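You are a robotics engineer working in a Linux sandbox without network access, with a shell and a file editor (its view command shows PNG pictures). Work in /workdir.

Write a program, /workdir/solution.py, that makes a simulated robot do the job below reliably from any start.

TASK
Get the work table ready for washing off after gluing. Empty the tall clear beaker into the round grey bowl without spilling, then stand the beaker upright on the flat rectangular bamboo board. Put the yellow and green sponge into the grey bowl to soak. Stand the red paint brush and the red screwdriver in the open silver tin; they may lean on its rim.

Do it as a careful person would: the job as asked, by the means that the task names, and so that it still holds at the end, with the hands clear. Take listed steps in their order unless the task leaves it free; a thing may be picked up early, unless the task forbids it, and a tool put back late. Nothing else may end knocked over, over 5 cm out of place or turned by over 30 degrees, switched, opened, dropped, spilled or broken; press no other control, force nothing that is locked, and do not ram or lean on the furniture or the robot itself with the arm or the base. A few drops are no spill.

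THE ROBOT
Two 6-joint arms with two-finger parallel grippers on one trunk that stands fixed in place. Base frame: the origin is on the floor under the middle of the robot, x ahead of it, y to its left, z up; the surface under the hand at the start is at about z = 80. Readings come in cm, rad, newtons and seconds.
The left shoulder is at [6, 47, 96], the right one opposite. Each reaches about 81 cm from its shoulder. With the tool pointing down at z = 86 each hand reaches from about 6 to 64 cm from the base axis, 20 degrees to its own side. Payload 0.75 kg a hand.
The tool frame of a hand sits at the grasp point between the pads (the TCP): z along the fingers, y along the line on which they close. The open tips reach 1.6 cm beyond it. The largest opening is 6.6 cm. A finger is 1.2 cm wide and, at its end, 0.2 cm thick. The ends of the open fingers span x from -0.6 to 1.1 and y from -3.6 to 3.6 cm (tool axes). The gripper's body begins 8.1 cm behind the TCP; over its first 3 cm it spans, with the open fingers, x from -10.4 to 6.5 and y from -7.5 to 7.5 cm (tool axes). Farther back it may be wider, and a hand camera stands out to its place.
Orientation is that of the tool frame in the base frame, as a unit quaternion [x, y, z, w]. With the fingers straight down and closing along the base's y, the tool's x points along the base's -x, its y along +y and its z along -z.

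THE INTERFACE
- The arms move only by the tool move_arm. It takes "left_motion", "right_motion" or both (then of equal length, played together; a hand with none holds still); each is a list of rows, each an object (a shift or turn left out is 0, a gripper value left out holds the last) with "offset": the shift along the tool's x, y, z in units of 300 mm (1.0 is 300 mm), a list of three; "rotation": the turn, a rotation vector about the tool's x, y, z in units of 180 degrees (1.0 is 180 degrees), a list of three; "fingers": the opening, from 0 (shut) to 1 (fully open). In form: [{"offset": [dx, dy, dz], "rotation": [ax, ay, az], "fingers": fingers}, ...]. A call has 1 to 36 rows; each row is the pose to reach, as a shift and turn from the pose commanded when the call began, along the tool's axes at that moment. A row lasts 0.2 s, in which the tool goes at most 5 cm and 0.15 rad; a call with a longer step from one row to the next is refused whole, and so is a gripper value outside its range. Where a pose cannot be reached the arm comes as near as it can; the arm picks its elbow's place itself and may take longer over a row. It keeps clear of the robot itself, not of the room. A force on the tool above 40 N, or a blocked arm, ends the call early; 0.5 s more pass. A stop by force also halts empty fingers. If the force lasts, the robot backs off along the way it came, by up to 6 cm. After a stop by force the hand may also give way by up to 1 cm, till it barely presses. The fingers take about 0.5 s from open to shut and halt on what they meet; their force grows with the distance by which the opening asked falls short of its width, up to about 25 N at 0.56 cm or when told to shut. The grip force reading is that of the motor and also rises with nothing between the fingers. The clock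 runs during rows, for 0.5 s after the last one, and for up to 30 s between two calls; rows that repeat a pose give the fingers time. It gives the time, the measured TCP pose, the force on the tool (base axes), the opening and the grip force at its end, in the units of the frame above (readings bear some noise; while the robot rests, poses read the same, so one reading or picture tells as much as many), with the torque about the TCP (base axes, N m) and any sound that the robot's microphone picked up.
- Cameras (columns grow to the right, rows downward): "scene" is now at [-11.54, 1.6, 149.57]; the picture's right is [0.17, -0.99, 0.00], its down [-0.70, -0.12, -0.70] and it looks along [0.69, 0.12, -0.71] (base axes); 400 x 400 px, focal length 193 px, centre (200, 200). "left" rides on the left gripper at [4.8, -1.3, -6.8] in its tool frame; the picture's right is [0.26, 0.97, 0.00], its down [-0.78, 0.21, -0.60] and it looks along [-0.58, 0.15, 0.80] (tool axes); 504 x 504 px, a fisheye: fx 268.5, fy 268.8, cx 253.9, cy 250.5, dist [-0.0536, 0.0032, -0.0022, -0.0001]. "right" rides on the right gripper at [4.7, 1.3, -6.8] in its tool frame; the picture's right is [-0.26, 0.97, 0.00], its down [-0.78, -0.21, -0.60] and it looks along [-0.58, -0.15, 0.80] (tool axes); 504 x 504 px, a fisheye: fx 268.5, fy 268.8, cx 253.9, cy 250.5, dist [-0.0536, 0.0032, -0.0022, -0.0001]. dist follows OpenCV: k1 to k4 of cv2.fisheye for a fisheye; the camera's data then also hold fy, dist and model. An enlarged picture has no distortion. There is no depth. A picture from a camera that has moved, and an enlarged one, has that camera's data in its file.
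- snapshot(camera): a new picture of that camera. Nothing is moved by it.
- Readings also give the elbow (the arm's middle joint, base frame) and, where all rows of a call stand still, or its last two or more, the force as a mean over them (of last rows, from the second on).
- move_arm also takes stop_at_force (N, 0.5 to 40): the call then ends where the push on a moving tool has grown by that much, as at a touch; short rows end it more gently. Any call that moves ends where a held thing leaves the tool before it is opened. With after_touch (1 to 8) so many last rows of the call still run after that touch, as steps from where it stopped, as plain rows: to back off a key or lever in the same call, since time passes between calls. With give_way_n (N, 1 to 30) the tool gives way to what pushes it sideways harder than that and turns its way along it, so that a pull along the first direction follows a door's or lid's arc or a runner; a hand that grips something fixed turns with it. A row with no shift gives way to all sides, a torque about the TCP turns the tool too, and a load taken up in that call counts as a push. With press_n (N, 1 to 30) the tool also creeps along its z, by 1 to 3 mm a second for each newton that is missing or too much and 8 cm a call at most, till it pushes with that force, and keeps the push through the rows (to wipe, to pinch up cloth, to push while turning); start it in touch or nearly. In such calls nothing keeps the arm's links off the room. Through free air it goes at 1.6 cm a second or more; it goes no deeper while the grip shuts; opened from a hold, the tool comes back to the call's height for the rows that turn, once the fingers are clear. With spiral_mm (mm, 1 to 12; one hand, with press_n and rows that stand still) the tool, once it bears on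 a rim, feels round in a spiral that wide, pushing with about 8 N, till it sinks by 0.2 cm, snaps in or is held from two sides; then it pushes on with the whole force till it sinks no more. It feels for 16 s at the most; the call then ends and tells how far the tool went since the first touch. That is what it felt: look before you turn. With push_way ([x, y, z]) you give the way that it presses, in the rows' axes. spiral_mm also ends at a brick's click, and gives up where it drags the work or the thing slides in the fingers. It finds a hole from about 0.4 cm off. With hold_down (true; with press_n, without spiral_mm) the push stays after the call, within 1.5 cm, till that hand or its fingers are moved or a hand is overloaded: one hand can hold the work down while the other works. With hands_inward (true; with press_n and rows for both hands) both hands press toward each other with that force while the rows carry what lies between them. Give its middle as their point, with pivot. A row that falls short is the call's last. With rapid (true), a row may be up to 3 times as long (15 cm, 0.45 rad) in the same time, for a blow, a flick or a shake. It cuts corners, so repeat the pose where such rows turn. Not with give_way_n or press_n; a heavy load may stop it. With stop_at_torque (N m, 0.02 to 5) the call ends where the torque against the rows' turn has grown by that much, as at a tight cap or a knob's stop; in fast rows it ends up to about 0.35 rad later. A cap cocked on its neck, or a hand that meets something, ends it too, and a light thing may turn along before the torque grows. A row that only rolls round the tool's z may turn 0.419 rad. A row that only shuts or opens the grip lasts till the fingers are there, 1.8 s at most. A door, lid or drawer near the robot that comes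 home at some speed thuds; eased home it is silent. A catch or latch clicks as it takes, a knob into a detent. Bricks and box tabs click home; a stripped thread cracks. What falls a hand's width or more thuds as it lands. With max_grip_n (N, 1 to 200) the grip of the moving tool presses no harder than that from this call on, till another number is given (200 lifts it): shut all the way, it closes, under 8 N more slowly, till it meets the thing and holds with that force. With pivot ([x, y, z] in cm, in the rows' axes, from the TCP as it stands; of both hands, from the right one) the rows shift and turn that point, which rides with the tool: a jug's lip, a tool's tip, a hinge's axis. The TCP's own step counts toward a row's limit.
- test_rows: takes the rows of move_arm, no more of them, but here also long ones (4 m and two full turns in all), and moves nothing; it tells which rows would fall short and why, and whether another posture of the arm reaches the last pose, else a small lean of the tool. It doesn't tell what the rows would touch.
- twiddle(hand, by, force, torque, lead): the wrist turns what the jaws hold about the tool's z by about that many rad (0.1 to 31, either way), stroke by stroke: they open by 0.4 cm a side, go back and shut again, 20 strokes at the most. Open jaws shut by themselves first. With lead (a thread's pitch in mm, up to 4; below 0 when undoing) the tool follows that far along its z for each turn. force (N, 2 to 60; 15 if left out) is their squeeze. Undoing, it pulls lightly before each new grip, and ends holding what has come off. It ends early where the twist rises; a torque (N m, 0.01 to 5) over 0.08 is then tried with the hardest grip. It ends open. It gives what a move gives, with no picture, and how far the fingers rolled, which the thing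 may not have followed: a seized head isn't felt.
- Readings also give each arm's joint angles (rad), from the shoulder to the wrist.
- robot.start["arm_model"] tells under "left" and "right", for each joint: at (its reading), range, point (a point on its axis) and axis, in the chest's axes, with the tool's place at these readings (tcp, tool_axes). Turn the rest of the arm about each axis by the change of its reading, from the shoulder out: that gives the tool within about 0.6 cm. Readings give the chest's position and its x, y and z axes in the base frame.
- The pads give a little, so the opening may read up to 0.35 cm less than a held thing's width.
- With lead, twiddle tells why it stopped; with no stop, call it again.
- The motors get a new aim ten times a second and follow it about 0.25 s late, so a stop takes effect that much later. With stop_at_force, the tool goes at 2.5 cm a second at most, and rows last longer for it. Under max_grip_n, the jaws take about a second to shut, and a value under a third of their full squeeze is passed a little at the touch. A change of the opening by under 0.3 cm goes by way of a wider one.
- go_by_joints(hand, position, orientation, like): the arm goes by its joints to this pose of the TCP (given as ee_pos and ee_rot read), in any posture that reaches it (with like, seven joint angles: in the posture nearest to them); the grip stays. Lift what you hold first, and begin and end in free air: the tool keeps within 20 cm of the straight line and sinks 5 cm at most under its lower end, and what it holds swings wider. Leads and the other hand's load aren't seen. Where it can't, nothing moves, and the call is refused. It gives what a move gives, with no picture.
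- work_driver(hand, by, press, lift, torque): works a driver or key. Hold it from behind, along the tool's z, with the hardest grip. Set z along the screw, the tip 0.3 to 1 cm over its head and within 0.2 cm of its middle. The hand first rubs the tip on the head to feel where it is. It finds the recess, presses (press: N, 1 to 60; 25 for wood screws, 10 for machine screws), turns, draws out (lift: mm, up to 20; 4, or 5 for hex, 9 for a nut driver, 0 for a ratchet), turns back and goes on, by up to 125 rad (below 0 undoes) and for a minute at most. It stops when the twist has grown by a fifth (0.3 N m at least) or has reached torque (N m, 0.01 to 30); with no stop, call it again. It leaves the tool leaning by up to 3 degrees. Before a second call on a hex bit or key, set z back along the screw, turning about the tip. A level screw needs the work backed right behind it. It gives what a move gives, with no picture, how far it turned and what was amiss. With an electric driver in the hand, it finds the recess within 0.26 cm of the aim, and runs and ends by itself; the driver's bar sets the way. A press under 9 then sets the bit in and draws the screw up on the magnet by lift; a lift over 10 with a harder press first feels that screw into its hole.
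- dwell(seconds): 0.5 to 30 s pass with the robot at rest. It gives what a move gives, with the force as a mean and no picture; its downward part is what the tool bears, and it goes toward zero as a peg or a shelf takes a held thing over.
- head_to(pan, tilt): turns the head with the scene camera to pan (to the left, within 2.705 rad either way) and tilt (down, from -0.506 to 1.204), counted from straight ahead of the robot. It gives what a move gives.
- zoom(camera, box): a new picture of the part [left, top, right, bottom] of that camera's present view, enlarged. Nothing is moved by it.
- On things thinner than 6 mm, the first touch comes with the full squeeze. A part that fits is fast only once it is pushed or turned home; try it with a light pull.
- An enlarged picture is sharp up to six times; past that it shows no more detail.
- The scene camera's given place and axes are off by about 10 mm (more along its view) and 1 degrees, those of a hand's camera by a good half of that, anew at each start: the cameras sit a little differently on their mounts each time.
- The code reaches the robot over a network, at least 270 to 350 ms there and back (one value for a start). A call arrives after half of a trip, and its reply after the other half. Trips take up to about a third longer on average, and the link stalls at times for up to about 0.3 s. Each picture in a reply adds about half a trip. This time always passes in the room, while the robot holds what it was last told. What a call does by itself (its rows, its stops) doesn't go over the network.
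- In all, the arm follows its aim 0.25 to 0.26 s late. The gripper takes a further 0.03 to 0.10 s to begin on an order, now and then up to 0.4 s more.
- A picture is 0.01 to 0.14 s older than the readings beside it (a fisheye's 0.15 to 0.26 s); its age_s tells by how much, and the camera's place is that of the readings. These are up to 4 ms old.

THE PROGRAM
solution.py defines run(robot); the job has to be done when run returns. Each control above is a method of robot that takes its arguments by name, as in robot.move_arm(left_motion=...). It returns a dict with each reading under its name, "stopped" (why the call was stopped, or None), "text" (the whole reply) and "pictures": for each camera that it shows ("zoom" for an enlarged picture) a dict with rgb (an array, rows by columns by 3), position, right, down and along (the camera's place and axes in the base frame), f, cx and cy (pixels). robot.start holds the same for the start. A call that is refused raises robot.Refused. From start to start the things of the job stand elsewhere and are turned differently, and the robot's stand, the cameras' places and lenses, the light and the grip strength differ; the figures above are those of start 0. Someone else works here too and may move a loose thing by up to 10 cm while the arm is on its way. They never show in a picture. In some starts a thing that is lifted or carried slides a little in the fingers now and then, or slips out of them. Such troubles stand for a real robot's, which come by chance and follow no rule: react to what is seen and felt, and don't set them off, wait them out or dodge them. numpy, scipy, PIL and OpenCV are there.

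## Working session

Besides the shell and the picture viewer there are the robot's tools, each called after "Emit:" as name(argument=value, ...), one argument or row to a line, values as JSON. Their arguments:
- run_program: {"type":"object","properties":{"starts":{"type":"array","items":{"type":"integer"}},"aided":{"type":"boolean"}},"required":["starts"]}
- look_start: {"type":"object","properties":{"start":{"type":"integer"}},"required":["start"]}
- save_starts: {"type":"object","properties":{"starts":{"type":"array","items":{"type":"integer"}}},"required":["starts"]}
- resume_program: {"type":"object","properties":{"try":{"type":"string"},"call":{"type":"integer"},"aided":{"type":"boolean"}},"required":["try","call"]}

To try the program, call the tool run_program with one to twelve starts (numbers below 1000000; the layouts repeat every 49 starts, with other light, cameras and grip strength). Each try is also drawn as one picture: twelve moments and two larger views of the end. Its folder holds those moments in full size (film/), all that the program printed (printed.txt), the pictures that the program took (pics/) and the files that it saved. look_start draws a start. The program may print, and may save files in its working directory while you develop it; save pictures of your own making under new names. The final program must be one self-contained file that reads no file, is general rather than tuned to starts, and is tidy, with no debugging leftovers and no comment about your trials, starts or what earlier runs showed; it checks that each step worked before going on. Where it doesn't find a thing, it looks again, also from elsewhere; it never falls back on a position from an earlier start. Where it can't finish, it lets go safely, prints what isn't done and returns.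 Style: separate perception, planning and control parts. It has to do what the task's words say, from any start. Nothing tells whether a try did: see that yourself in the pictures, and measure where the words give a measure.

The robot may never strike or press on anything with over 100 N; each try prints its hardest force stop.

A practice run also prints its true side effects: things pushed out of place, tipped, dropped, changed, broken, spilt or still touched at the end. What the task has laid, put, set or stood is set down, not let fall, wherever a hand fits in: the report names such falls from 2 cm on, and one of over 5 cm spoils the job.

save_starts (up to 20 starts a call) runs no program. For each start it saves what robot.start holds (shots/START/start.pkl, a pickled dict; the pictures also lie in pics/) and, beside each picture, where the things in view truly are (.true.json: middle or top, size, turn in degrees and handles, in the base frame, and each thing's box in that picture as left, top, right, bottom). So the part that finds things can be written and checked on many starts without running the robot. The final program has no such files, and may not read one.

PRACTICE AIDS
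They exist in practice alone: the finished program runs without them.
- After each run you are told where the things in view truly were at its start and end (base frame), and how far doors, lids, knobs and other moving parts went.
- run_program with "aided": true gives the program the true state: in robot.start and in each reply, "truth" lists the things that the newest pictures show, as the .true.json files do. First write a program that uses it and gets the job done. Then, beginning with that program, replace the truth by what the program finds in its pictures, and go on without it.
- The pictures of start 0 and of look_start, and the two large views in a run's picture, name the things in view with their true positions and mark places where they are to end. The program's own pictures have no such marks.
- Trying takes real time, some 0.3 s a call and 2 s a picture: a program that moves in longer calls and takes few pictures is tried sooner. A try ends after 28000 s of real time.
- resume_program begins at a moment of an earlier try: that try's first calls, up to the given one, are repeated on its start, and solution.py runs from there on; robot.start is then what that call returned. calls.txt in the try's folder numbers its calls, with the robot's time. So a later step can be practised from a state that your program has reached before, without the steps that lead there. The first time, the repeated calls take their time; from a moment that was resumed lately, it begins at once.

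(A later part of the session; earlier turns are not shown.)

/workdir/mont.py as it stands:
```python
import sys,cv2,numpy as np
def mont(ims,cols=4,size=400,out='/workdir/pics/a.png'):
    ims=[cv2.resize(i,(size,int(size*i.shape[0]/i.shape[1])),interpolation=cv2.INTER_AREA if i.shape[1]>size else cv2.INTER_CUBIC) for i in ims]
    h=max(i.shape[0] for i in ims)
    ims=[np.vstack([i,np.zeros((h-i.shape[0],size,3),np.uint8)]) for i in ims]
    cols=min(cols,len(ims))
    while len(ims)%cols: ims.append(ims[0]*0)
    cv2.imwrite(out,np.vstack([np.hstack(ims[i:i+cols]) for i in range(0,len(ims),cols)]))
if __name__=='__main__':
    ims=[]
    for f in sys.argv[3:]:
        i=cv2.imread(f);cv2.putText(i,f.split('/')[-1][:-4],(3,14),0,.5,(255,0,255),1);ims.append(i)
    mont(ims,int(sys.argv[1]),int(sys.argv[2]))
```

```bash
cd /workdir; cat src/f_plan.py
```

```text
# ======================================================================================
# Planning
# ======================================================================================

@dataclass
class Plan:
    """Postures that lead from free air to where the hand acts."""
    arm: ArmModel
    postures: list
    cost: float
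    load: Thing                     # in the hand's frame
    width: float                    # of the open fingers
    cant: np.ndarray = None         # the hand's turn while it works its fingers past the sponge's edges
    hauls: bool = False             # the thing is slid along the table instead of being gripped

    @property
    def goal(self):
        return self.arm.pose(self.postures[-1])

    def above(self, height):
        """The postures down to this height above the goal."""
        return [q for q in self.postures if self.arm.pose(q)[0][2] > self.goal[0][2] + height - 0.01]


SHUT = {BEAKER: 0.3, SPONGE: 4.0, BRUSH: 2.0, DRIVER: 2.1}
GAPE = {BEAKER: 4.0, SPONGE: 6.6, BRUSH: 4.4, DRIVER: 4.8}
HOVER = {BEAKER: 5.8, SPONGE: 4.2, BRUSH: 3.5, DRIVER: 3.8}
POUR = ((40, 18.5), (50, 15.5), (60, 13.0), (70, 11.0), (80, 10.3), (90, 10.3), (100, 10.8), (110, 12.0))
NUDGE = (-0.65, 0.4, 1.3)           # the hand's way across the sponge: coming down, touching it, level again


def cheapest(options, work_out, enough=6, seconds=8.0):
    """The cheapest plan that `work_out` makes of the options, each of which begins with its least cost."""
    plans, deadline = [], time.process_time() + seconds
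    for option in sorted(options, key=lambda option: option[0]):
        if len(plans) >= enough or any(plan.cost <= option[0] for plan in plans) or time.process_time() > deadline:
            break
        plan = work_out(*option[1:])
        if plan:
            plans.append(replace(plan, cost=plan.cost + option[0]))
    return min(plans, key=lambda plan: plan.cost, default=None)


def stepped(arm, start, end, shift, turn):
    """Postures from one to the next, so close that the tool moves and turns by no more than given."""
    poses = [arm.pose(q) for q in np.linspace(start, end, 7)]
    count = 6 * max(max(np.linalg.norm(a[0] - b[0]) / shift, np.linalg.norm(vector_of(a[1].T @ b[1])) / turn)
                    for a, b in zip(poses, poses[1:]))
    return list(np.linspace(start, end, max(int(np.ceil(count - 0.05)), 1) + 1)[1:])


def rim_grips(beaker):
    """Ways to pinch the beaker's rim, as cost, TCP, tool axes and load."""
    for yaw, side, lean in product(np.arange(0, 360, 15) * DEG, (-1, 1), (0, 10, -10, 20, -20, 30, -30)):
        axes = rot_z(yaw) @ rot_y(np.pi - lean * DEG)
        tcp = at_height(beaker.middle + side * 4.2 * axes[:, 1], beaker.top - 2.5)
        yield abs(lean) / 8, tcp, axes, beaker.in_hand(tcp, axes)


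def flat_grips(thing):
    """Ways to grip a lying thing across its length, as cost, TCP, tool axes and load."""
    if thing.name == SPONGE:
        spots, turns, depth = (0, 1.3, -1.3, 2.2, -2.2), (0, 180), thing.top - 2.5
    else:
        spots, turns, depth = (-4.8,), (0, 10, -10), TABLE + 0.1
    tips = np.array(list(product((-0.6, 1.1), np.array([-0.5, 0.5]) * GAPE[thing.name], [ArmModel.TIP])))
    for spot, turn, lean, cant in product(spots, turns, range(-42, 43, 6), (0, 6, -6, 12, -12)):
        square = rot_z(np.pi * (turn != 180)) @ rot_y(np.pi - lean * DEG)
        askew = wrap(turn * DEG, np.pi)
        axes = rot_z(thing.yaw + askew) @ rot_x(cant * DEG) @ square
        point = thing.place([spot, 0, 0])
        tcp = at_height(point - axes @ [0.25, 0, 0.8], depth - (tips @ axes[2]).min())
        held = (rot_z(thing.yaw) @ square).T @ thing.axes
        load = Thing(thing.name, axes.T @ (point - tcp) * [1, 0, 1] - held[:, 0] * spot, held)
        yield abs(lean) / 10 + abs(cant) / 3 + abs(askew) * 5 + abs(spot - spots[0]) * 0.4, tcp, axes, load


class Planner:
    """Finds grips, and ways to move them, that keep clear of what stands on the table."""

    def __init__(self, scene, arms):
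        self.scene = scene
        self.arms = arms

    def clearance(self, arm, postures, width, load=None, spare=None, low=True):
        """The least gap to anything. Fingers and load may touch `spare` and, if `low`, the table."""
        balls = [arm.balls(q, width) for q in postures]
        middles, radii = np.array([middle for middle, _ in balls]), balls[0][1]
        working = np.arange(len(radii)) < len(ArmModel.FINGERS)
        if load is not None:
            skin = np.array([load.in_room(*arm.pose(q)).skin() for q in postures])
            middles = np.concatenate([middles, skin], axis=1)
            radii = np.append(radii, np.zeros(skin.shape[1]))
            working = np.append(working, np.ones(skin.shape[1], bool))
        gaps = np.where(working & low, np.inf, middles[..., 2] - self.scene.floor(middles))
        for name, thing in self.scene.things.items():
            if load is None or name != load.name:
                gaps = np.minimum(gaps, np.where(working & (name == spare), np.inf, thing.distance(middles)))
        return float((gaps - radii).min())

    @staticmethod
    def column(arm, tcp, axes, straight, rise, slant=(0, 0, 0)):
        """Postures from `rise` above a pose down to it, the last `straight` cm in a line; or None."""
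        heights = [*np.arange(rise, straight + 0.5, -2.0), *np.linspace(straight, 0, int(straight / 1.3) + 2)]
        span = max(arm.span(tcp, axes), arm.span(tcp + slant + straight * UP, axes))
        postures = []
        for height in heights[::-1]:
            point = tcp + height * UP + np.multiply(slant, min(height / straight, 1))
            postures.insert(0, arm.joints(arm.drawn_in(point, axes, span), axes))
            if postures[0] is None or span > arm.REACH:
                return None
        return postures

    def rated(self, arm, postures, load, gap, least=0.3):
        """A plan that costs the more the tighter it fits and the nearer the joints are to their stops."""
        if gap < least:
            return None
        strain = ramp(np.abs(postures).max(0)[[3, 5]], np.array([0.8, 2.85]), np.array([1.5, 3.0])).sum()
        stretch = max(arm.span(*arm.pose(min(postures, key=lambda q: q[2]))) - arm.EASY, 0) ** 2 / 2
        return Plan(arm, postures, 4 * ramp(gap, 2.2, 0) ** 2 + strain + stretch, load, GAPE[load.name])

    def route(self, arm, start, end, width, load):
        """Postures that join two in free air, going no higher than it takes to pass everything."""
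        def raised(q, height):
            tcp, axes = arm.pose(q)
            return arm.joints(arm.drawn_in(tcp + height * UP, axes, arm.span(tcp, axes)), axes) if height else q

        wanted = min(4.0 if load else 3.0, self.clearance(arm, [start, end], width, load, low=False) - 0.3)
        tried = []
        for first, last in sorted(product((0, 4, 8, 12, 18), repeat=2), key=sum):
            corners = [start, raised(start, first), raised(end, last), end]
            if all(q is not None for q in corners):
                way = [q for a, b in zip(corners, corners[1:]) for q in stepped(arm, a, b, 2.0, 0.15)]
                tried.append((self.clearance(arm, way, width, load, low=False), corners[1:]))
                if tried[-1][0] >= wanted:
                    break
        gap, corners = max(tried, key=lambda way: way[0])
        if gap < min(wanted, 1.0):
            raise Trouble("there is no free way for the arm")
        return corners

    def fetch(self, thing, use):
        """A plan to grip a thing for `use` or, where that is awkward, first to slide or carry it nearer."""
        ways = [(0, self.pick, use), (8, self.pick, lambda arm, load: self.onto_table(arm, load, use))]
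        if thing.name == SPONGE:
            ways.append((3.5, self.haul, use))
        return cheapest(ways, lambda way, purpose: way(thing, purpose), seconds=40)

    def pick(self, thing, use, enough=40):
        """The best grip, by either hand, for which `use(arm, load)` finds a plan too."""
        def work_out(arm, tcp, axes, load):
            postures = self.column(arm, tcp, axes, HOVER[thing.name], 11.0)
            if postures is None:
                return None
            gap = min(self.clearance(arm, postures, GAPE[thing.name], spare=thing.name),
                      self.clearance(arm, postures[:-2], SHUT[thing.name], load) + 1.0)
            plan = self.rated(arm, postures, load, gap)
            if plan and thing.name == SPONGE:
                plan = self.with_cant(plan, gap)
            key = (arm.side, *load.middle.round(1), *load.axes[:, 0 if load.model.period else 2].round(2))
            if plan and key not in sequels:
                sequels[key] = use(arm, load)
            if not plan or not sequels[key]:
                return None
            roll = abs(postures[0][5] - sequels[key].postures[0][5])
            return replace(plan, cost=plan.cost + sequels[key].cost + 0.1 * roll)

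        sequels = {}
        grips = rim_grips(thing) if thing.name == BEAKER else flat_grips(thing)
        return cheapest([(cost, arm, *grip) for (cost, *grip), arm in product(grips, self.arms)], work_out, enough)

    def with_cant(self, plan, gap):
        """A plan to grip the sponge, completed by the better side to cant the hand to; or None."""
        arm, (tcp, axes) = plan.arm, plan.goal
        across, own = unit(at_height(axes[:, 1], 0)), np.arcsin(axes[2, 1])

        def work_out(angle):
            cant, side = np.cross(across, UP) * (angle - own), np.sign(angle) * across
            postures = [arm.joints(*arm.shifted(tcp, axes, NUDGE[stage] * side + rise * UP, share * cant))
                        for stage, rise, share in ((0, HOVER[SPONGE], 1), (0, 2.5, 1), (1, 2.5, 1), (2, 0, 0))]
            if any(q is None for q in postures):
                return None
            room = self.clearance(arm, postures, ArmModel.OPEN, spare=SPONGE) + 0.3
            entry = self.rated(arm, plan.postures + postures, plan.load, min(gap, room))
            return entry and replace(plan, cost=entry.cost, cant=cant)

        return cheapest([((17 - abs(angle)) / 4, angle * DEG + own / 3) for angle in (17, -17, 12, -12)
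                         if angle * own > -0.1], work_out)

    def haul(self, thing, use):
        """Press two fingertips on a thing near its far edge, and slide it to where it can be gripped for `use`."""
        def stroke(arm, way, length, pitch):
            spot = thing.middle - way / max(*np.abs(way @ thing.axes) / (thing.half - 1.0), 0.35)
            tcp, axes = self.hang(arm, ArmModel.TIP * UP, at_height(spot, thing.top - 0.6), pitch, 0)
            down = self.column(arm, tcp, axes, 3.0, 9.0)
            end = arm.joints(*arm.shifted(tcp, axes, length * way, (0, 0, 0)))
            if down is None or end is None:
                return None
            return self.rated(arm, down + [end], thing, self.clearance(arm, down + [end], 2.0, spare=thing.name))

        def work_out(arm, way, length):
            there = thing.nudged(length * way)
            if self.scene.floor(there.skin()).max() > TABLE or not self.scene.clear_of_others(there):
                return None
            plan = cheapest([(pitch / 100, arm, way, length, pitch * DEG) for pitch in range(10, 61, 10)], stroke)
            sequel = plan and Planner(self.scene.supposing(there), self.arms).pick(there, use, 10)
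            return sequel and replace(plan, cost=plan.cost + sequel.cost, width=2.0, hauls=True)

        return cheapest([((length - 5) / 12 + abs(turn) / 30, arm,
                          heading(bearing(arm.shoulder - thing.middle) + turn * DEG), length)
                         for arm, turn, length in product(self.arms, (0, 25, -25, 50, -50), (5, 8, 12))], work_out)

    def pour(self, arm, load):
        """Tip the beaker toward the robot with its lip, opposite the fingers, low over the bowl."""
        side = np.sign(load.middle[1])
        lip = load.place(UP * load.half) + [0, side * load.half[0], 0]
        bowl = self.scene.things[BOWL].middle
        aim = bowl + 1.6 * heading(bearing(bowl - arm.shoulder))

        def work_out(extra):
            postures = []
            for pitch, height in POUR:
                tcp, axes = self.hang(arm, lip, at_height(aim, TABLE + height + extra), pitch * DEG, -side * np.pi / 2)
                nearest = arm.drawn_in(tcp, axes)
                postures.append(arm.joints(nearest, axes))
                if postures[-1] is None or np.linalg.norm(nearest - tcp) > np.interp(pitch, (50, 60, 70), (30, 6, 3.5)):
                    return None
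            return self.rated(arm, postures, load, self.clearance(arm, postures, SHUT[BEAKER], load, low=False), 1.0)

        return cheapest([(extra / 2, extra) for extra in (0, 1, 2, 3.5)], work_out)

    @staticmethod
    def hang(arm, point, place, pitch, roll):
        """The pose in the arm's plane that brings a point of the hand's frame to a place."""
        tcp = place
        for _ in range(4):
            tcp = place - arm.in_plane(tcp, pitch, roll) @ point
        return tcp, arm.in_plane(tcp, pitch, roll)

    def set_down(self, arm, load, poses, spare=None):
        """The best way to bring a load down to one of these poses, each given with its cost."""
        def work_out(pose):
            axes = pose.axes @ load.axes.T
            postures = self.column(arm, pose.middle - axes @ load.middle, axes, 5.0, 11.0)
            if postures is None:
                return None
            gap = min(self.clearance(arm, postures, GAPE[load.name], spare=spare or load.name),
                      self.clearance(arm, postures, SHUT[load.name], load, spare) + 0.8)
            return self.rated(arm, postures, load, gap)

        return cheapest(poses, work_out, 12)

    def onto_board(self, arm, load):
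        board = self.scene.things[BOARD]
        poses = []
        for x, y, roll in product((0, 2.5, -2.5, 4.5, -4.5), (0, 1.8, -1.8), np.arange(-150, 151, 15) * DEG):
            spot = board.place([x, y, 0])
            held = load.in_room(spot, arm.in_plane(spot, 0, roll - np.sign(load.middle[1]) * np.pi / 2))
            poses.append((abs(x) / 6 + abs(y) / 2 + abs(roll) / 4, Thing.lying(BEAKER, spot, held.yaw, on=board.top)))
        return self.set_down(arm, load, poses, BOARD)

    def pour_and_stand(self, arm, load):
        pour = self.pour(arm, load)
        stand = pour and self.onto_board(arm, load)
        return stand and replace(pour, cost=pour.cost + stand.cost)

    def into_bowl(self, arm, load):
        """Lay a load on the bowl's floor; the more the hand leans, the farther from the rim that it leans over."""
        bowl = self.scene.things[BOWL].middle
        held = load.in_room(bowl, arm.in_plane(bowl))
        poses = []
        for turn, slope in product(np.arange(-180, 180, 15) * DEG, np.array([0, 8, -8, 16, -16]) * DEG):
            flat = self.laid_flat(held, bowl, held.yaw + turn)
            pose = flat.nudged(turn=heading(flat.yaw + np.pi / 2) * slope)
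            lean = at_height(pose.axes @ load.axes[2], 0)
            rise = 0.6 + max(TABLE - pose.skin()[:, 2].min(), 2 * np.linalg.norm(lean))
            poses.append((abs(slope) * 5 + abs(turn) / 20, pose.nudged(2 * lean + rise * UP)))
        return self.set_down(arm, load, poses)

    @staticmethod
    def laid_flat(thing, place, yaw):
        """A thing laid on the table with the face up that is uppermost now."""
        roll = np.round(np.arctan2(thing.axes[2, 1], thing.axes[2, 2]) / (np.pi / 2)) * np.pi / 2
        return Thing.lying(thing.name, place, yaw, roll)

    def into_tin(self, arm, load):
        """Bring a tool's working end in through the middle of the tin and down to one side.

        The first tool is to lean away from the hand; the second goes where the first one's foot is.
        """
        tin = self.scene.things[TIN].middle
        tip, length = load.place([load.half[0], 0, 0]), load.axes[:, 0]
        tools = self.scene.contents(TIN)
        alone = Planner(self.scene.without(tools), self.arms)
        side, radius = (tools[0].yaw, 2.1) if tools else (bearing(arm.shoulder - tin), 1.2)

        def work_out(foot, lean, skew):
            pitch = np.pi / 2 - lean - np.arcsin(length[2])
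            tcp, axes = self.hang(arm, tip, at_height(tin + foot, TABLE + 0.7), pitch, skew - bearing(length))
            postures = self.column(arm, tcp, axes, 9.0, 11.5, -0.7 * foot)
            if postures is None:
                return None
            gap = min(alone.clearance(arm, postures[-1:], GAPE[load.name], spare=load.name),
                      alone.clearance(arm, postures, SHUT[load.name], load))
            plan = self.rated(arm, postures, load, gap + 0.9, 1.1)
            return plan and replace(plan, cost=plan.cost + sum(self.crowding(plan, tool) for tool in tools))

        return cheapest([(abs(turn) / 45 + abs(lean - 10) / 12 + abs(skew) / 25,
                          radius * heading(side + turn * DEG), lean * DEG, skew * DEG)
                         for turn, lean, skew in product(range(-150, 181, 30), (10, 3, -6), (0, 9, -9))], work_out, 60)

    @staticmethod
    def crowding(plan, tool):
        """The cost of the hand's coming near a tool that stands in the tin."""
        middles, radii = plan.arm.balls(plan.postures[-1], plan.width)
        return 4 * max(1.0 - (tool.distance(middles) - radii).min(), 0) ** 2

    def lookout(self, arm, point, facing):
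        """A posture, well clear of everything, whose hand camera looks at a point from near a bearing."""
        def work_out(way, elevation, roll):
            axes = rot_z(way) @ rot_y(-np.pi / 2 - elevation) @ rot_z(roll) @ rot_y(8 * DEG)
            q = arm.joints(point + 36 * rot_z(way) @ rot_y(-elevation)[:, 0], axes)
            if q is None or q[0] < 0.1 or arm.chain(q)[1][0] > 52 or abs(q[4]) < 0.4:
                return None
            return self.clearance(arm, [q], ArmModel.OPEN, low=False) > 6 and Plan(arm, [q], abs(q[5]) / 20, None, 0)

        ways, rolls = np.arange(0, 360, 10) * DEG, np.arange(0, 360, 45) * DEG
        return cheapest([(abs(abs(wrap(way - facing)) - 0.7) + abs(elevation - 0.7), way, elevation, roll)
                         for way, elevation, roll in product(ways, (0.7, 0.9), rolls)], work_out, 10)

    def onto_table(self, arm, load, use=None):
        """Lay a load on a bare patch of the table; with `use`, so that it can then be gripped for that."""
        poses = []
        for spot, turn in product(self.scene.bare_spots(), np.arange(-180, 180, 30) * DEG):
            held = load.in_room(spot, arm.in_plane(spot))
            pose = self.laid_flat(held, spot, held.yaw + turn)
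            hand = pose.middle - pose.axes @ load.axes.T @ load.middle
            far = max(np.linalg.norm((hand - other.shoulder)[:2]) for other in (self.arms if use else [arm]))
            poses.append((max(far - 50, 0) / 5 + abs(turn) / 10, pose))

        def work_out(pose):
            plan = self.scene.has_room_for(pose) and self.set_down(arm, load, [(0, pose)])
            if plan and use:
                sequel = Planner(self.scene.supposing(pose), self.arms).pick(pose, use, 10)
                return sequel and replace(plan, cost=plan.cost + sequel.cost)
            return plan

        return cheapest(poses, work_out, 3)
```

```bash
cd /workdir; cat src/g_control.py
```

```text
# ======================================================================================
# Control
# ======================================================================================

BRISK, STEADY, SLOW, POURING = (2.6, 0.11), (1.5, 0.06), (0.6, 0.04), (0.5, 0.013)     # cm and rad a row


class Arm:
    """Drives one soft arm through postures, making up for its joints' friction and sag."""

    def __init__(self, robot, side):
        self.robot = robot
        self.side = side
        self.model = ArmModel(side)
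        self.read(robot.start)
        self.aim = self.q                       # the posture that the arm is meant to have
        self.command = None                     # the pose that it was last told, if that is known
        self.way = np.zeros(6)                  # the direction in which each joint last turned
        self.load = None                        # what it holds, in the hand's frame
        rest = np.array([24.0, 36.0 if side == "left" else -40.0, 114.0])
        self.rest = self.model.joints(rest, self.model.in_plane(rest))

    def read(self, reply):
        self.tcp = np.array(reply[f"{self.side}_ee_pos"], float)
        self.axes = Rotation.from_quat(reply[f"{self.side}_ee_rot"]).as_matrix()
        self.q = np.delete(np.array(reply[f"{self.side}_joint angles"], float), 2)
        self.width = reply[f"{self.side}_grip_width"]
        self.squeeze = reply[f"{self.side}_grasp_force"]
        self.upthrust = reply[f"{self.side}_wrist_force"][2]

    @property
    def aimed(self):
        return self.model.pose(self.aim)

    @property
    def tips(self):
        return self.tcp + ArmModel.TIP * self.axes[:, 2]

    @property
    def held(self):
        return self.load.in_room(self.tcp, self.axes)

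    @property
    def empty(self):
        return self.load is None or self.width < 0.3 * SHUT[self.load.name] or self.squeeze < 1.0

    @property
    def lag(self):
        """How far the hand is above where it is meant to be."""
        return self.tcp[2] - self.aimed[0][2]

    def jump(self, q):
        """Go to a posture through free air, or stay in it, in a way that makes the commanded pose known."""
        way = np.sign(q - self.q)
        tcp, axes = self.model.pose(q + self.lead(q, way))
        reply = self.robot.go_by_joints(hand=self.side, position=tcp.tolist(), like=np.insert(q, 2, 0).tolist(),
                                        orientation=Rotation.from_matrix(axes).as_quat().tolist())
        self.read(reply)
        self.way, self.aim, self.command = way, q, (tcp, axes)
        if reply["stopped"]:
            self.aim, self.command = self.q, None
            raise Trouble(f"the {self.side} arm {reply['stopped']}")

    def lead(self, q, way):
        """How far each joint's command has to be ahead of its aim."""
        tcp, axes = self.model.pose(q)
        reach = np.linalg.norm((tcp - 12 * axes[:, 2] - self.model.shoulder)[:2])
        friction = np.array([4, 8 + 0.32 * reach, 11, 4, 5, 4]) / 1000
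        sag = np.array([0, 0.78 * (reach - 14), 7, -3, 1, 0]) / 1000
        return friction * way - sag

    def play(self, postures, fingers=None, restarts=3, **options):
        """Send a row for each posture, and one more where the shoulder turns back."""
        if self.command is None:
            self.jump(self.q)
        states = [(self.aim, self.way)]
        for q in postures:
            aim, way = states[-1]
            turned = np.clip(way + (q - aim) / 0.004, -1, 1)
            if abs(turned[1] - way[1]) > 0.8:
                states.append((aim, way + 0.65 * (turned - way)))
            states.append((q, turned))
        for first in range(1, len(states), 36):
            batch, (origin, frame) = states[first:first + 36], self.command
            commands = [self.model.pose(q + self.lead(q, way)) for q, way in batch]
            rows = [{"offset": (frame.T @ (tcp - origin) / 30).tolist(),
                     "rotation": (vector_of(frame.T @ axes) / np.pi).tolist(),
                     **({} if fingers is None else {"fingers": float(fingers)})} for tcp, axes in commands]
            reply = self.robot.move_arm(**{f"{self.side}_motion": rows}, **options)
            (self.aim, self.way), self.command = batch[-1], commands[-1]
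            if not self.arrived(reply, restarts > 0):
                passed = np.argmin([np.abs(q - self.q).max() for q, _ in batch])
                rest = [q for q, _ in states[first + passed:]]
                self.play(stepped(self.model, self.q, rest[0], *SLOW) + rest[1:], fingers, restarts - 1, **options)
                return

    def arrived(self, reply, may_go_on):
        """Whether a call ran through. False if it was stopped for a harmless reason; else raises Trouble."""
        self.read(reply)
        stop = reply["stopped"] or ("is out of reach" if "out of reach" in reply["text"] else "")
        if stop:
            self.aim, self.command = self.q, None
        if self.load is not None and self.empty:
            raise Trouble(f"the {self.load.name} is no longer between the fingers")
        stretched = self.model.span(self.tcp, self.axes) > ArmModel.EASY - 1
        friction = "force" in stop and stretched and abs(self.upthrust) < 20
        if stop and not (may_go_on and (friction or "left the tool" in stop)):
            raise Trouble(f"the {self.side} arm {stop}")
        astray = np.linalg.norm(self.tcp - self.aimed[0])
        if astray > 3:
            raise Trouble(f"the {self.side} hand is {astray:.1f} cm from where it was sent")
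        return not stop

    def move(self, postures, pace, width=None):
        """Go through these postures; the fingers open to `width` on the way."""
        fine = np.array([self.aim] + [q for a, b in zip([self.aim, *postures], postures)
                                      for q in stepped(self.model, a, b, pace[0] / 4, pace[1] / 4)])
        rows = np.linspace(0, len(fine) - 1, (len(fine) + 2) // 4 + 1)[1:].round().astype(int)
        self.play(list(fine[rows]), None if width is None else width / ArmModel.OPEN)

    def shift(self, offset, pace=SLOW, turn=(0, 0, 0)):
        """Move the fingertips in a line, but for drawing the hand in where a long rise would stretch the arm."""
        postures, span = [], self.model.span(*self.aimed) + (1.0 if offset[2] > 5 else 6.0)
        for share in np.linspace(0, 1, int(np.linalg.norm(offset) / 2 + np.linalg.norm(turn) / 0.06) + 2)[1:]:
            tcp, axes = self.model.shifted(*self.aimed, share * offset, share * np.array(turn))
            postures.append(self.model.joints(self.model.drawn_in(tcp, axes, span), axes))
            if postures[-1] is None:
                raise Trouble(f"the {self.side} arm is at the end of its travel")
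        self.move(postures, pace)

    def touch_down(self, depth):
        """Sink in short steps, by `depth` at most, till the hand stops following."""
        usual = min(self.lag, 0.5)
        for _ in range(int(round(depth / 0.3))):
            self.shift(-0.3 * UP, (0.15, 0.04))
            if self.lag > usual + 0.33:
                self.ease_off()
                return
            usual = min(usual + 0.03, self.lag)

    def ease_off(self):
        """Take back the push with which the hand bears on something; of a light push a trace is left."""
        tcp, axes = self.aimed
        self.aim = self.model.joints(tcp + (self.lag - 0.1) * UP, axes)
        if self.aim is None or self.upthrust > 14:
            self.aim, self.way = self.q, np.zeros(6)
        self.play([self.aim] * 2)

    def grip(self, load):
        """Shut the fingers on a thing: hard, or on the sponge just enough to dent it."""
        width, force = (1.5, 6) if load.name == SPONGE else (0.0, 200)
        self.play([self.aim] * 5, width / ArmModel.OPEN, max_grip_n=force)
        for _ in range(5):
            before = self.width
            self.play([self.aim] * 2)
            if self.width > before - 0.3:
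                break
        self.load = load
        if self.empty:
            raise Trouble(f"the fingers shut without the {load.name} between them")

    def open(self, width):
        """Let go, easing the fingers apart."""
        self.load = None
        self.play([self.aim] * 2, min(self.width + 0.8, width) / ArmModel.OPEN)
        self.play([self.aim] * 3, width / ArmModel.OPEN, max_grip_n=200)
```

```bash
cd /workdir; cat src/h_job.py
```

```text
# ======================================================================================
# The job
# ======================================================================================

class Job:
    TRIES = 5

    def __init__(self, robot):
        self.robot = robot
        self.arms = {side: Arm(robot, side) for side in ("left", "right")}
        self.eyes = Eyes(robot, list(self.arms.values()))
        self.scene = Scene()
        self.planner = Planner(self.scene, [arm.model for arm in self.arms.values()])
        self.watcher = None                     # the free arm, while its camera is aimed at the tin
        self.poured = False

    # ---- looking ----

    @property
    def held(self):
        return [arm.held for arm in self.arms.values() if arm.load]

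    def look(self, points):
        """Look at these places and bring the scene up to date. Gives the views and what has moved."""
        views = self.eyes.head_views(points)
        return views, self.scene.update(views, self.held)

    def survey(self):
        self.scene.map_table(self.look(Eyes.TILES)[0])

    def search_by_head(self, pan):
        for arm in self.arms.values():
            self.step_aside(arm)
        if pan is not None:
            self.eyes.turn_head(pan)
        self.survey()

    def search_by_hand(self, y):
        """Look down on a part of the table with the camera of a free hand."""
        arm, point = self.arms["left" if y > 0 else "right"], np.array([34.0, y, TABLE + 32])
        if arm.load is None:
            self.travel(arm, arm.model.joints(point, rot_y(np.pi + 10 * DEG)), ArmModel.OPEN)
            self.scene.update(self.eyes.wide_views(arm, self.scene.things.values()), self.held, by_hand=True)
            self.search_by_head(None)

    def need(self, *names):
        """See to it that these things are found: with the arms aside, the head turned, or a hand's camera."""
        searches = ([(self.search_by_head, pan) for pan in (None, None, 0.12, -0.12, 0.0)]
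                    + [(self.search_by_hand, y) for y in (15, -15, 35, -35)])
        while missing := [name for name in names if name not in self.scene.things]:
            if not searches:
                raise Trouble("not found: the " + " and the ".join(missing))
            search, where = searches.pop(0)
            search(where)

    def unmoved(self, name):
        """Whether this thing and its neighbours are still where the plan takes them to be."""
        return not self.look([self.scene.things[name].middle])[1]

    def stayed(self, thing):
        """Whether a thing at the hand is still in its place, but for a nudge."""
        self.look([thing.middle])
        return thing.name in self.scene.things and self.scene.things[thing.name].apart_from(thing) < 2.5

    def tin_views(self, name, height):
        """Views of a tool at the tin, from the head and from the watching hand."""
        tin = self.scene.things[TIN]
        views = self.eyes.head_views([tin.middle + height * UP], 0.18)
        if self.watcher:
            views += self.eyes.side_views(self.watcher, tin.middle + 8 * UP, tin)
        for view in views:
            view.leave_out([tool for tool in self.scene.contents(TIN) if tool.name != name], wall_of=tin)
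        return views

    def in_place(self, name):
        """Whether a new picture shows a thing in or on its holder."""
        self.need(HOLDER[name])
        views, _ = self.look([self.scene.things[HOLDER[name]].middle])
        holder = self.scene.things.get(HOLDER[name])
        if holder is None:
            return False
        if name == BEAKER:
            return paling_by(views[0], self.scene.things[BEAKER], holder) > 0.12
        if name == SPONGE:
            return share_of_bowl(views[0], holder) > 0.45
        views[0].leave_out(self.scene.contents(TIN))
        tin = views[0].refine(holder, 3)
        if tin.seen > 0.5 and tin.thing.apart_from(holder) < 2:
            self.scene.things[TIN] = tin.thing
        seen = sight_in_tin(self.tin_views(name, 6), name, self.scene.things[TIN])
        self.scene.things[name] = seen.thing
        return seen.match > 0.45 and seen.match * seen.seen > 0.065

    def confirm(self, name):
        """Check that a thing is where it was put, with the arms aside if it is not seen at once."""
        if self.in_place(name):
            return
        for arm in sorted(self.arms.values(), key=lambda arm: arm is self.watcher):
            self.step_aside(arm)
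            if self.in_place(name):
                return
        self.scene.stowed.remove(name)
        del self.scene.things[name]
        raise Trouble(f"the {name} is not seen at the {HOLDER[name]}")

    # ---- moving ----

    def other(self, arm):
        return self.arms["right" if arm.side == "left" else "left"]

    def travel(self, arm, q, width=None):
        way = self.planner.route(arm.model, arm.aim, q, width or arm.width, arm.load)
        if arm is self.watcher:
            self.watcher = None
        arm.move(way, STEADY if arm.load else BRISK, width)

    def step_aside(self, arm):
        """Take an arm out of the view of the table; a load keeps its slant."""
        if arm.load is None:
            goal = arm.rest
        else:
            tcp, axes = arm.model.pose(np.append(arm.rest[0], arm.aim[1:]))
            goal = arm.model.joints(arm.model.pose(arm.rest)[0] + at_height(ArmModel.HAND * axes[:, 2], 0), axes)
        if goal is not None and np.abs(goal - arm.aim).max() > 0.01:
            self.travel(arm, goal, None if arm.load else ArmModel.OPEN)

    def bring(self, arm, use, target):
        """Carry the load to the first posture of its plan, following the target if that is moved."""
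        for _ in range(self.TRIES):
            self.need(target)
            plan = use(arm.model, arm.load)
            if plan is None:
                raise Trouble(f"the {target} can't be reached with the {arm.load.name} as it is held")
            self.travel(arm, plan.postures[0])
            if self.unmoved(target):
                return plan
        raise Trouble(f"the {target} keeps moving")

    def take(self, name, use):
        """Get a thing into a hand in a way that suits `use`, bringing it elsewhere first if need be."""
        for _ in range(2 * self.TRIES):
            for arm in self.arms.values():
                if arm.load and use(arm.model, arm.load):
                    return arm
                if arm.load:
                    self.lay_down(arm, self.planner.onto_table(arm.model, arm.load, use))
            self.need(name, HOLDER[name], *[BOWL] * (not self.poured))
            plan = self.planner.fetch(self.scene.things[name], use)
            if plan is None:
                raise Trouble(f"there is no free grip on the {name}")
            (self.haul if plan.hauls else self.pick_up)(self.scene.things[name], plan)
        raise Trouble(f"the {name} keeps moving")

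    def haul(self, thing, plan):
        """Slide a thing nearer under the fingertips, and see where it has got to."""
        arm = self.arms[plan.arm.side]
        self.step_aside(self.other(arm))
        self.travel(arm, plan.postures[0], plan.width)
        if self.unmoved(thing.name):
            arm.move(plan.postures[1:], SLOW)
            arm.shift(9 * UP, STEADY)
            self.step_aside(arm)
            del self.scene.things[thing.name]
            self.survey()

    def pick_up(self, thing, plan):
        """Grip and lift a thing, unless something is seen to have moved on the way to it."""
        arm, name = self.arms[plan.arm.side], thing.name
        self.step_aside(self.other(arm))
        high = plan.above(HOVER[name])
        self.travel(arm, high[0], plan.width)
        if not self.unmoved(name):
            return
        if name == SPONGE:
            self.eyes.hand_view(arm)
        arm.move(high[1:], STEADY)
        there = self.unmoved(name) and (name != SPONGE or self.straddle(arm, thing, plan))
        thin = name in (BRUSH, DRIVER)
        if there:
            arm.shift((plan.goal[0][2] + 1.2 * thin - arm.aimed[0][2]) * UP)
        if not there or not (name == SPONGE or self.stayed(thing)):
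            arm.shift((plan.goal[0][2] + HOVER[name] - arm.aimed[0][2]) * UP)
            arm.move(high[::-1], STEADY)
            return
        if thin:
            arm.touch_down(2.4)
        self.scene.things.pop(name, None)
        arm.grip(plan.load)
        arm.shift(HOVER[name] * UP)
        arm.move(high[-2::-1], STEADY)

    def straddle(self, arm, thing, plan):
        """Get the fingertips past the edges of a thing that only just fits between them, if it is there.

        The hand comes down canted and to one side, and the lower finger nudges the thing on while the other sinks.
        """
        across = unit(np.cross(UP, plan.cant))
        along = np.cross(UP, across)
        planned = (thing.middle - plan.goal[0] - ArmModel.TIP * plan.goal[1][:, 2]) @ along
        arm.shift(NUDGE[0] * across, turn=plan.cant)
        for _ in range(3):
            view = self.eyes.hand_view(arm)
            if view is None:
                break
            seen = sight_near(view, view.refine(thing, 2).thing, [0.8, 0.8, 0.4], np.array([3, 3, 5]) * DEG)
            way = seen.thing.place(thing.axes.T @ UP * (thing.top - thing.middle[2])) - arm.tips
            aside, ahead = way @ across + NUDGE[0], way @ along - planned
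            askew = wrap(seen.thing.yaw + np.pi / 2 - bearing(arm.axes[:, 1]), np.pi)
            if seen.match < 0.35 or abs(aside) > 2 or abs(ahead) > 3 or abs(askew) > 20 * DEG:
                return False
            if abs(aside) < 0.25 and abs(ahead) < 0.8 and abs(askew) < 4 * DEG:
                break
            arm.shift(0.8 * (aside * across + ahead * along) - 0.05 * UP, turn=askew * UP)
        arm.shift((thing.top + 0.2 + 0.6 * abs(arm.axes[2, 0]) - arm.tips[2]) * UP)
        arm.shift((NUDGE[1] - NUDGE[0]) * across - 0.1 * UP, (0.25, 0.04))
        arm.shift((NUDGE[2] - NUDGE[1]) * across - 1.0 * UP, (0.25, 0.04), -plan.cant)
        return True

    def let_go(self, arm, plan, press, holder=None):
        """Lower the load by its plan till it rests (`press` cm beyond at most) and open."""
        standing = arm.load.in_room(*plan.goal).axes[2, 0] < -0.7
        nose = [arm.load.half[0] * standing, 0, 0]
        for q in [*plan.postures[1:-2:1 if standing else 2], plan.postures[-2]][0 if standing else 1:]:
            tcp, axes = arm.model.pose(q)
            drift = at_height(arm.load.in_room(tcp, axes).place(nose) - arm.held.place(nose), 0)
            arm.shift(drift * (np.linalg.norm(drift) > 0.2) + (tcp[2] - arm.aimed[0][2]) * UP)
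            if arm.lag > 0.9:
                break
        short = arm.tcp[2] - plan.goal[0][2]
        blocked = short > (4.5 if arm.load.name == BEAKER else 3.0)
        if blocked or (holder and not self.stayed(holder)):
            arm.move(plan.above(min(short + 0.5, 10))[::-1], SLOW)
            raise Trouble(f"the {arm.load.name} met something" if blocked else f"the {holder.name} was moved")
        arm.touch_down(short + press)
        if holder:
            self.scene.stow(arm.held)
        arm.open(plan.width)

    def lay_down(self, arm, plan):
        if plan is None:
            raise Trouble(f"there is no free place to lay the {arm.load.name} down")
        self.travel(arm, plan.postures[0])
        self.let_go(arm, plan, 1.2)
        arm.move(plan.postures[-2::-1], STEADY)
        self.step_aside(arm)
        self.survey()

    # ---- the steps ----

    def get_ready(self):
        for arm in self.arms.values():
            arm.jump(arm.rest)
        self.eyes.turn_head(0.0)
        self.survey()

    def empty_beaker(self):
        arm = self.take(BEAKER, self.planner.pour_and_stand)
        plan = self.bring(arm, self.planner.pour, BOWL)
        arm.move(plan.postures[1:3], SLOW)
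        if not self.unmoved(BOWL):
            arm.move(plan.postures[1::-1], SLOW)
            raise Trouble("the bowl was moved")
        arm.move(plan.postures[3:], POURING)
        arm.play([arm.aim] * 10)
        upended = arm.held.axes[2, 2] < -0.2
        arm.move(plan.postures[-2::-1], (1.0, 0.05))
        if not upended:
            raise Trouble("the beaker was not tipped far enough to run empty")
        self.poured = True

    def stand_beaker(self, name):
        arm = self.take(name, self.planner.onto_board)
        plan = self.bring(arm, self.planner.onto_board, BOARD)
        self.let_go(arm, plan, 1.2, self.scene.things[BOARD])
        arm.move(plan.postures[-2::-1], (1.0, 0.05))

    def soak_sponge(self, name):
        arm = self.take(name, self.planner.into_bowl)
        plan = self.bring(arm, self.planner.into_bowl, BOWL)
        self.let_go(arm, plan, 0.0, self.scene.things[BOWL])
        for _ in range(self.TRIES):
            arm.move(plan.postures[-2::-1], SLOW)
            if self.in_place(name):
                return
            arm.move(plan.postures[1:], SLOW)       # setting it down again frees it from a fingertip
        raise Trouble("the sponge does not stay in the bowl")

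    def stand_tool(self, name):
        arm = self.take(name, self.planner.into_tin)
        free = self.other(arm)
        self.bring(arm, self.planner.into_tin, TIN)
        post = self.planner.lookout(free.model, self.scene.things[TIN].middle + 8 * UP, bearing(arm.axes[:, 2]))
        if post:
            self.travel(free, post.postures[0], ArmModel.OPEN)
            self.watcher = free
        plan = self.aim_tool(arm)
        self.let_go(arm, plan, 0.3, self.scene.things[TIN])
        arm.shift(-5 * unit(arm.axes[:, 2] - 0.3 * UP))
        arm.shift(10 * UP, STEADY)

    def aim_tool(self, arm):
        """See how a tool truly hangs and bring it over the tin, looking again after a large correction."""
        gripped = arm.load
        nose = [gripped.half[0], 0, 0]
        for _ in range(3):
            before = arm.load.place(nose)
            seen = sight_held(self.tin_views(gripped.name, 12), gripped, arm.tcp, arm.axes)
            if seen.match > 0.5 and seen.seen > 0.3:
                arm.load = seen.thing.in_hand(arm.tcp, arm.axes)
            plan = self.bring(arm, self.planner.into_tin, TIN)
            if np.linalg.norm(arm.load.place(nose) - before) < 2:
                break
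        return plan

    def put_away(self, name, handle):
        if name not in self.scene.stowed:
            handle(name)
        self.confirm(name)

    def look_over(self):
        for arm in self.arms.values():
            if arm is not self.watcher:
                self.step_aside(arm)
        for name in (BRUSH, SPONGE, BEAKER):
            if name not in self.scene.stowed:
                raise Trouble(f"the {name} has not stayed at the {HOLDER[name]}")
            self.confirm(name)

    # ---- when a step fails ----

    def recover(self):
        """Get the hands up and free, and find out anew what lies where."""
        readings = self.robot.dwell(seconds=0.5)
        for arm in self.arms.values():
            arm.read(readings)
            if arm.empty and np.abs(arm.aim - arm.rest).max() > 0.01:
                if arm.load and self.scene.over_holder(arm.held) and self.poured:
                    self.scene.stow(arm.held)
                arm.open(GAPE[arm.load.name] if arm.load else min(arm.width + 2 * (arm.squeeze > 1), ArmModel.OPEN))
                arm.shift(np.clip(TABLE + 20 - arm.tcp[2], 0, 11) * UP, STEADY)
                self.step_aside(arm)
        if self.eyes.fix is not None:
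            self.survey()

    def attempt(self, action):
        try:
            action()
            return True
        except (Trouble, self.robot.Refused) as trouble:
            print(f"Trouble: {trouble}.")
            return False

    def clear_hand(self, arm):
        if arm.load:
            self.lay_down(arm, self.planner.onto_table(arm.model, arm.load))
        self.step_aside(arm)

    def run(self):
        steps = [("look over the table", self.get_ready),
                 ("empty the beaker into the bowl", self.empty_beaker),
                 ("stand the beaker on the board", lambda: self.put_away(BEAKER, self.stand_beaker)),
                 ("put the sponge into the bowl", lambda: self.put_away(SPONGE, self.soak_sponge)),
                 ("stand the paint brush in the tin", lambda: self.put_away(BRUSH, self.stand_tool)),
                 ("stand the screwdriver in the tin", lambda: self.put_away(DRIVER, self.stand_tool)),
                 ("see that everything has stayed in place", self.look_over)]
        tries = 0
        while steps and tries < self.TRIES:
            if self.attempt(steps[0][1]):
                steps, tries = steps[1:], 0
            else:
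                tries += 1
                self.attempt(self.recover)
        for arm in self.arms.values():
            self.attempt(lambda: self.clear_hand(arm))
        print("Not done: " + "; ".join(title for title, _ in steps) + "." if steps else "The job is done.")


def run(robot):
    Job(robot).run()
```

```bash
cd /workdir; cat dev/trace.py dev/rec.py build.sh tr2.sh; grep -n -i "beaker" runs/049_start2044/trace.txt | cut -c1-220 | head -50; python3 mont.py 3 500 runs/049_start2044/v0[1-4]_* runs/049_start2044/v13_* runs/049_start2044/v19_*
```

```text
# ---------------- development trace (not part of the final program) ----------------
import sys as _sys, time as _time
np.set_printoptions(precision=2, suppress=True, linewidth=200)
_L = open("trace.txt", "w")
def _say(*a): print(*a, file=_L, flush=True)
_N = [0]; _T = {}; _W = [None]
_TN={BEAKER:'tall plastic beaker',BOWL:'grey water bowl',BOARD:'bamboo panel',SPONGE:'sponge',BRUSH:'paint brush',TIN:'brush tin',DRIVER:'red screwdriver'}
def _true(n):
    t=_T.get(_TN[n]); return t and (t['centre'],t.get('yaw'),t.get('tilt'),t.get('foot_top_z'))
def _tiperr(th):
    t=_T.get(_TN[th.name])
    if not t or th.name not in (BRUSH, DRIVER): return ''
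    d=rot_z(t['yaw']*DEG)@rot_y(min(t['tilt'],180-t['tilt'])*DEG)[:,0]
    return 'err mid %s tip %s'%((th.middle-t['centre']).round(1),(th.place([th.half[0],0,0])-t['centre']-d*th.half[0]).round(1))
def _draw(view, things, tag):
    im = view.camera.rgb[..., ::-1].copy(); im[..., 0][view.unblocked == 0] |= 64
    for t in things:
        for c, p in t.model.parts:
            cv2.polylines(im, [cv2.convexHull(np.round(np.clip(view.camera.project(t.place(p)), -4000, 4000) * 16).astype(np.int32))], True, (255, 255, 0), 1, cv2.LINE_AA, 4)
    _N[0] += 1; cv2.imwrite("v%02d_%s.jpg" % (_N[0], tag), im); return "v%02d" % _N[0]
def _wrap(owner, name, after, before=None):
    get = owner.get if isinstance(owner, dict) else lambda n: getattr(owner, n)
    old = get(name)
    def new(*a, **k):
        if before: before(*a, **k)
        r = old(*a, **k)
        if after: after(r, *a, **k)
        return r
    owner.__setitem__(name, new) if isinstance(owner, dict) else setattr(owner, name, new)
def _stack():
    f, out = _sys._getframe(2), []
    while f and f.f_code.co_name != "attempt":
        if f.f_code.co_name not in ("new", "play", "<lambda>", "check"): out.append(f.f_code.co_name)
        f = f.f_back
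    return "<".join(out[:3])
def _chk(s, r, *a):
    s.read(r); p, R = s.aimed
    _T.update({t['name']: t for t in r.get('truth') or []})
    extra = [l for l in r['text'].split('\n') if not l.startswith(('left_', 'right_', 'chest', 'head', 'clock', 'left joints', 'right joints'))]
    _say("  m", s.side[0], r['clock'], _stack(), p.round(1), 'err', (s.tcp - p).round(2), 'F', np.round(r[s.side + '_wrist_force']), 'w', s.width, r[s.side + '_grasp_force'], 'sp %.1f' % s.model.span(s.tcp, s.axes), 'STOP ' + r['stopped'][:60] if r['stopped'] else '', [e for e in extra if not e.startswith('stop')] or '', _W[0] and _true(_W[0]) or '')
_wrap(Arm, "arrived", None, _chk)
def _upd(r, s, views, held=(), by_hand=0):
    if not views: return _say("no views")
    _say("look", _stack(), [_draw(v, list(s.things.values()) + list(held), "look") for v in views][0], [(n, s.things[n].middle.round(1).tolist(), round(s.things[n].yaw / DEG)) if n in s.things else (n, None) for n in r] or '')
    for t in held: _T and _say("   held", t.name, t.middle, _true(t.name))
_wrap(Scene, "update", _upd)
def _sight(tag):
    def f(r, view, *a): _say(tag, [_draw(v, [r.thing], tag) for v in (view if isinstance(view, list) else [view])], r.thing.name, 'match %.2f seen %.2f' % (r.match, r.seen), r.thing.middle.round(1), 'tilt %.0f' % (np.arccos(r.thing.axes[2, 2] if tag == 'near' else -r.thing.axes[2, 0]) / DEG), ('tip shift', r.thing.place([7,0,0]) - a[0].in_room(*a[1:]).place([7,0,0])) if tag == 'held' else '', _tiperr(r.thing))
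    return f
for _n, _t in (("sight_near", "near"), ("sight_held", "held"), ("sight_in_tin", "tin")): _wrap(globals(), _n, _sight(_t))
for _n in ("share_of_bowl", "paling_by"): _wrap(globals(), _n, lambda r, *a, n=_n: _say(n, round(float(r), 2)))
_wrap(globals(), "calibrate_head", lambda r, *a: np.save("fix.npy", r))
_wrap(globals(), "calibrate_hand", lambda r, *a: r is None and _say("no hand calibration"))
_wrap(Arm, "touch_down", lambda r, s, d: _say("touch", s.tcp[2], s.load and round(s.held.skin()[:, 2].min(), 2)))
_wrap(Job, "pick_up", None, lambda s, t, p: _W.__setitem__(0, t.name) or _say("PICK", t.name, p.arm.side, 'cost %.1f' % p.cost, 'lean', (np.arcsin(p.arm.pose(p.postures[-1])[1][2, :2]) / DEG).round()))
_wrap(Trouble, "__init__", lambda r, s, m: _say("TROUBLE", m))
class _Spy:
    def __init__(s, r): s._r = r
    def __getattr__(s, n):
        v = getattr(s._r, n)
        if n not in ("zoom", "snapshot"): return v
        def call(**k):
            r = v(**k); _T.update({t['name']: t for t in r.get('truth') or []}); return r
        return call
_run = run
def run(robot):
    import resource; resource.setrlimit(resource.RLIMIT_CPU, (400, 400))
    _run(_Spy(robot)); _say("cpu", round(_time.process_time()))
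_wrap(Job, "haul", None, lambda s, t, p: _W.__setitem__(0, t.name) or _say("HAUL", p.arm.side, 'cost %.1f' % p.cost, t.middle, p.goal[0] - p.arm.pose(p.postures[-2])[0]))
_f = Scene.follow
def _follow(old, views):
    t = max((v.compare(old) for v in views), key=lambda s: s.seen)
    if t.seen > 0.45 and t.match < old.model.least_match - 0.08: _say("weak", old.name, "v%02d" % (_N[0] + 1), "%.2f %.2f" % (t.match, t.seen))
    return _f(old, views)
Scene.follow = staticmethod(_follow)
import pickle as _pk, gzip as _gz
_wrap(View, "__init__", lambda r, s, camera, cast: setattr(s, "cast", cast))
def _dump(tag, views, **k):
    k = {n: (v.name, v.middle, v.axes) if isinstance(v, Thing) else v for n, v in k.items()}
    _pk.dump(dict(k, truth=dict(_T), views=[(v.camera.__dict__, v.cast, v.unblocked, v.counted) for v in views]), _gz.open("d%02d_%s.pkz" % (_N[0], tag), "wb", 1))
_wrap(globals(), "sight_held", lambda r, views, load, tcp, axes: _dump("held", views, load=load, tcp=tcp, axes=axes))
_wrap(globals(), "sight_in_tin", lambda r, views, name, tin: _dump("tin", views, name=name, tin=tin))
def _found(r, s, name, views, ls):
    if r is not None and (len(views) == 1 or name in s.missed): _say("found", name, "%.2f %.2f" % max((t.match, t.seen) for t in [best_of(v.compare(r) for v in views)]))
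_wrap(Scene, "find", _found)
import glob,json,sys,cv2,re,os,numpy as np
exec(''.join(open(f).read() for f in sorted(glob.glob('/workdir/src/*.py'))))
np.set_printoptions(precision=2,suppress=True)
def pic(f):
    p=json.load(open(f[:-4]+'.json')); p['rgb']=cv2.imread(f)[...,::-1].copy(); return p
class Rec:
    def __init__(s,d):
        s.d=d; s.files=sorted(glob.glob(d+'/pics/*zoom.png')); s.pics=[pic(f) for f in s.files]
        s.fix=np.load(d+'/fix.npy'); s.cast=colour_cast([p['rgb'] for p in s.pics[2:6]]); s.trace=open(d+'/trace.txt').read()
        s.things={n:Thing.lying(n,m,y*DEG) for n,m,y in eval(s.trace.split('\n')[0].split('v01 ')[1])}
    def view(s,v):
        im=cv2.imread(glob.glob(f'{s.d}/{v}_*.jpg')[0])[...,::-1]
        p=min((p for p in s.pics if p['rgb'].shape==im.shape),key=lambda p:np.abs(p['rgb'][::4,::4,0].astype(int)-im[::4,::4,0]).mean())
        view=View(Camera(p,s.fix),s.cast)
        view.unblocked[(blurred(im[...,2].astype(int)-p['rgb'][...,2]-im[...,1]+p['rgb'][...,1],1)>30)]=0
        return view
#!/bin/sh
cd /workdir; cat src/*.py > solution.py; [ "$1" = final ] || cat dev/trace.py $1 >> solution.py; python3 -m py_compile solution.py && wc -l solution.py
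#!/bin/sh
# only the unusual, plus match figures
for d in "$@"; do echo "== $d $(tail -1 $d/printed.txt | cut -c1-40) | $(grep '^tin\|^held\|^share\|^paling\|^near' $d/trace.txt | sed 's/^\(.\).*match 0\([0-9.]*\) seen 0*\([0-9.]*\).*/\1\2\/\3/; s/share_of_bowl 0*/b/; s/paling_by 0/p/' | tr '\n' ' ') $(tail -1 $d/trace.txt | cut -c1-9)"
grep -v '^   held\|^look .* v[0-9]* $\|get_ready\|^tin\|^held\|^share\|^paling\|^near\|^PICK\|^touch\|^cpu\|^HAUL\|survey<haul' $d/trace.txt | awk '!/^  m / || /STOP/' | sed 's/  */ /g; s/look look<//' | cut -c1-190 | head -12; done
4:look look<survey<search_by_head v13 [('beaker', [34.6, 24.9, 86.0], 0)]
5:PICK beaker left cost 0.0 lean [0. 0.]
11:weak beaker v19 0.37 1.00
12:look look<stayed<pick_up v19 [('beaker', None)]
16:found beaker 0.71 1.00
17:look look<survey<search_by_head v20 [('beaker', [34.6, 24.9, 86.0], 0)]
18:PICK beaker left cost 0.0 lean [0. 0.]
24:weak beaker v26 0.37 1.00
25:look look<stayed<pick_up v26 [('beaker', None)]
29:found beaker 0.70 1.00
30:look look<survey<search_by_head v27 [('beaker', [34.6, 24.9, 86.0], 0)]
31:PICK beaker left cost 0.0 lean [0. 0.]
37:weak beaker v33 0.37 1.00
38:look look<stayed<pick_up v33 [('beaker', None)]
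42:found beaker 0.72 1.00
43:look look<survey<search_by_head v34 [('beaker', [34.6, 24.9, 86.0], 0)]
44:PICK beaker left cost 0.0 lean [0. 0.]
50:weak beaker v40 0.37 1.00
51:look look<stayed<pick_up v40 [('beaker', None)]
55:found beaker 0.72 1.00
56:look look<survey<search_by_head v41 [('beaker', [34.6, 24.9, 86.0], 0)]
57:PICK beaker left cost 0.0 lean [0. 0.]
63:weak beaker v47 0.37 1.00
64:look look<stayed<pick_up v47 [('beaker', None)]
68:found beaker 0.71 1.00
69:look look<survey<search_by_head v48 [('beaker', [34.6, 24.9, 86.0], 0)]
70:PICK beaker left cost 0.0 lean [0. 0.]
76:weak beaker v54 0.37 1.00
77:look look<stayed<pick_up v54 [('beaker', None)]
81:found beaker 0.74 1.00
82:look look<survey<search_by_head v55 [('beaker', [34.6, 24.9, 86.0], 0)]
83:PICK beaker left cost 0.0 lean [0. 0.]
89:weak beaker v61 0.37 1.00
90:look look<stayed<pick_up v61 [('beaker', None)]
94:found beaker 0.74 1.00
95:look look<survey<search_by_head v62 [('beaker', [34.6, 24.9, 86.0], 0)]
96:PICK beaker left cost 0.0 lean [0. 0.]
102:weak beaker v68 0.37 1.00
103:look look<stayed<pick_up v68 [('beaker', None)]
107:found beaker 0.72 1.00
108:look look<survey<search_by_head v69 [('beaker', [34.6, 24.9, 86.0], 0)]
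109:PICK beaker left cost 0.0 lean [0. 0.]
115:weak beaker v75 0.37 1.00
116:look look<stayed<pick_up v75 [('beaker', None)]
120:found beaker 0.72 1.00
121:look look<survey<search_by_head v76 [('beaker', [34.6, 24.9, 86.0], 0)]
122:PICK beaker left cost 0.0 lean [0. 0.]
128:weak beaker v82 0.37 1.00
129:look look<stayed<pick_up v82 [('beaker', None)]
132:TROUBLE the beaker keeps moving
```

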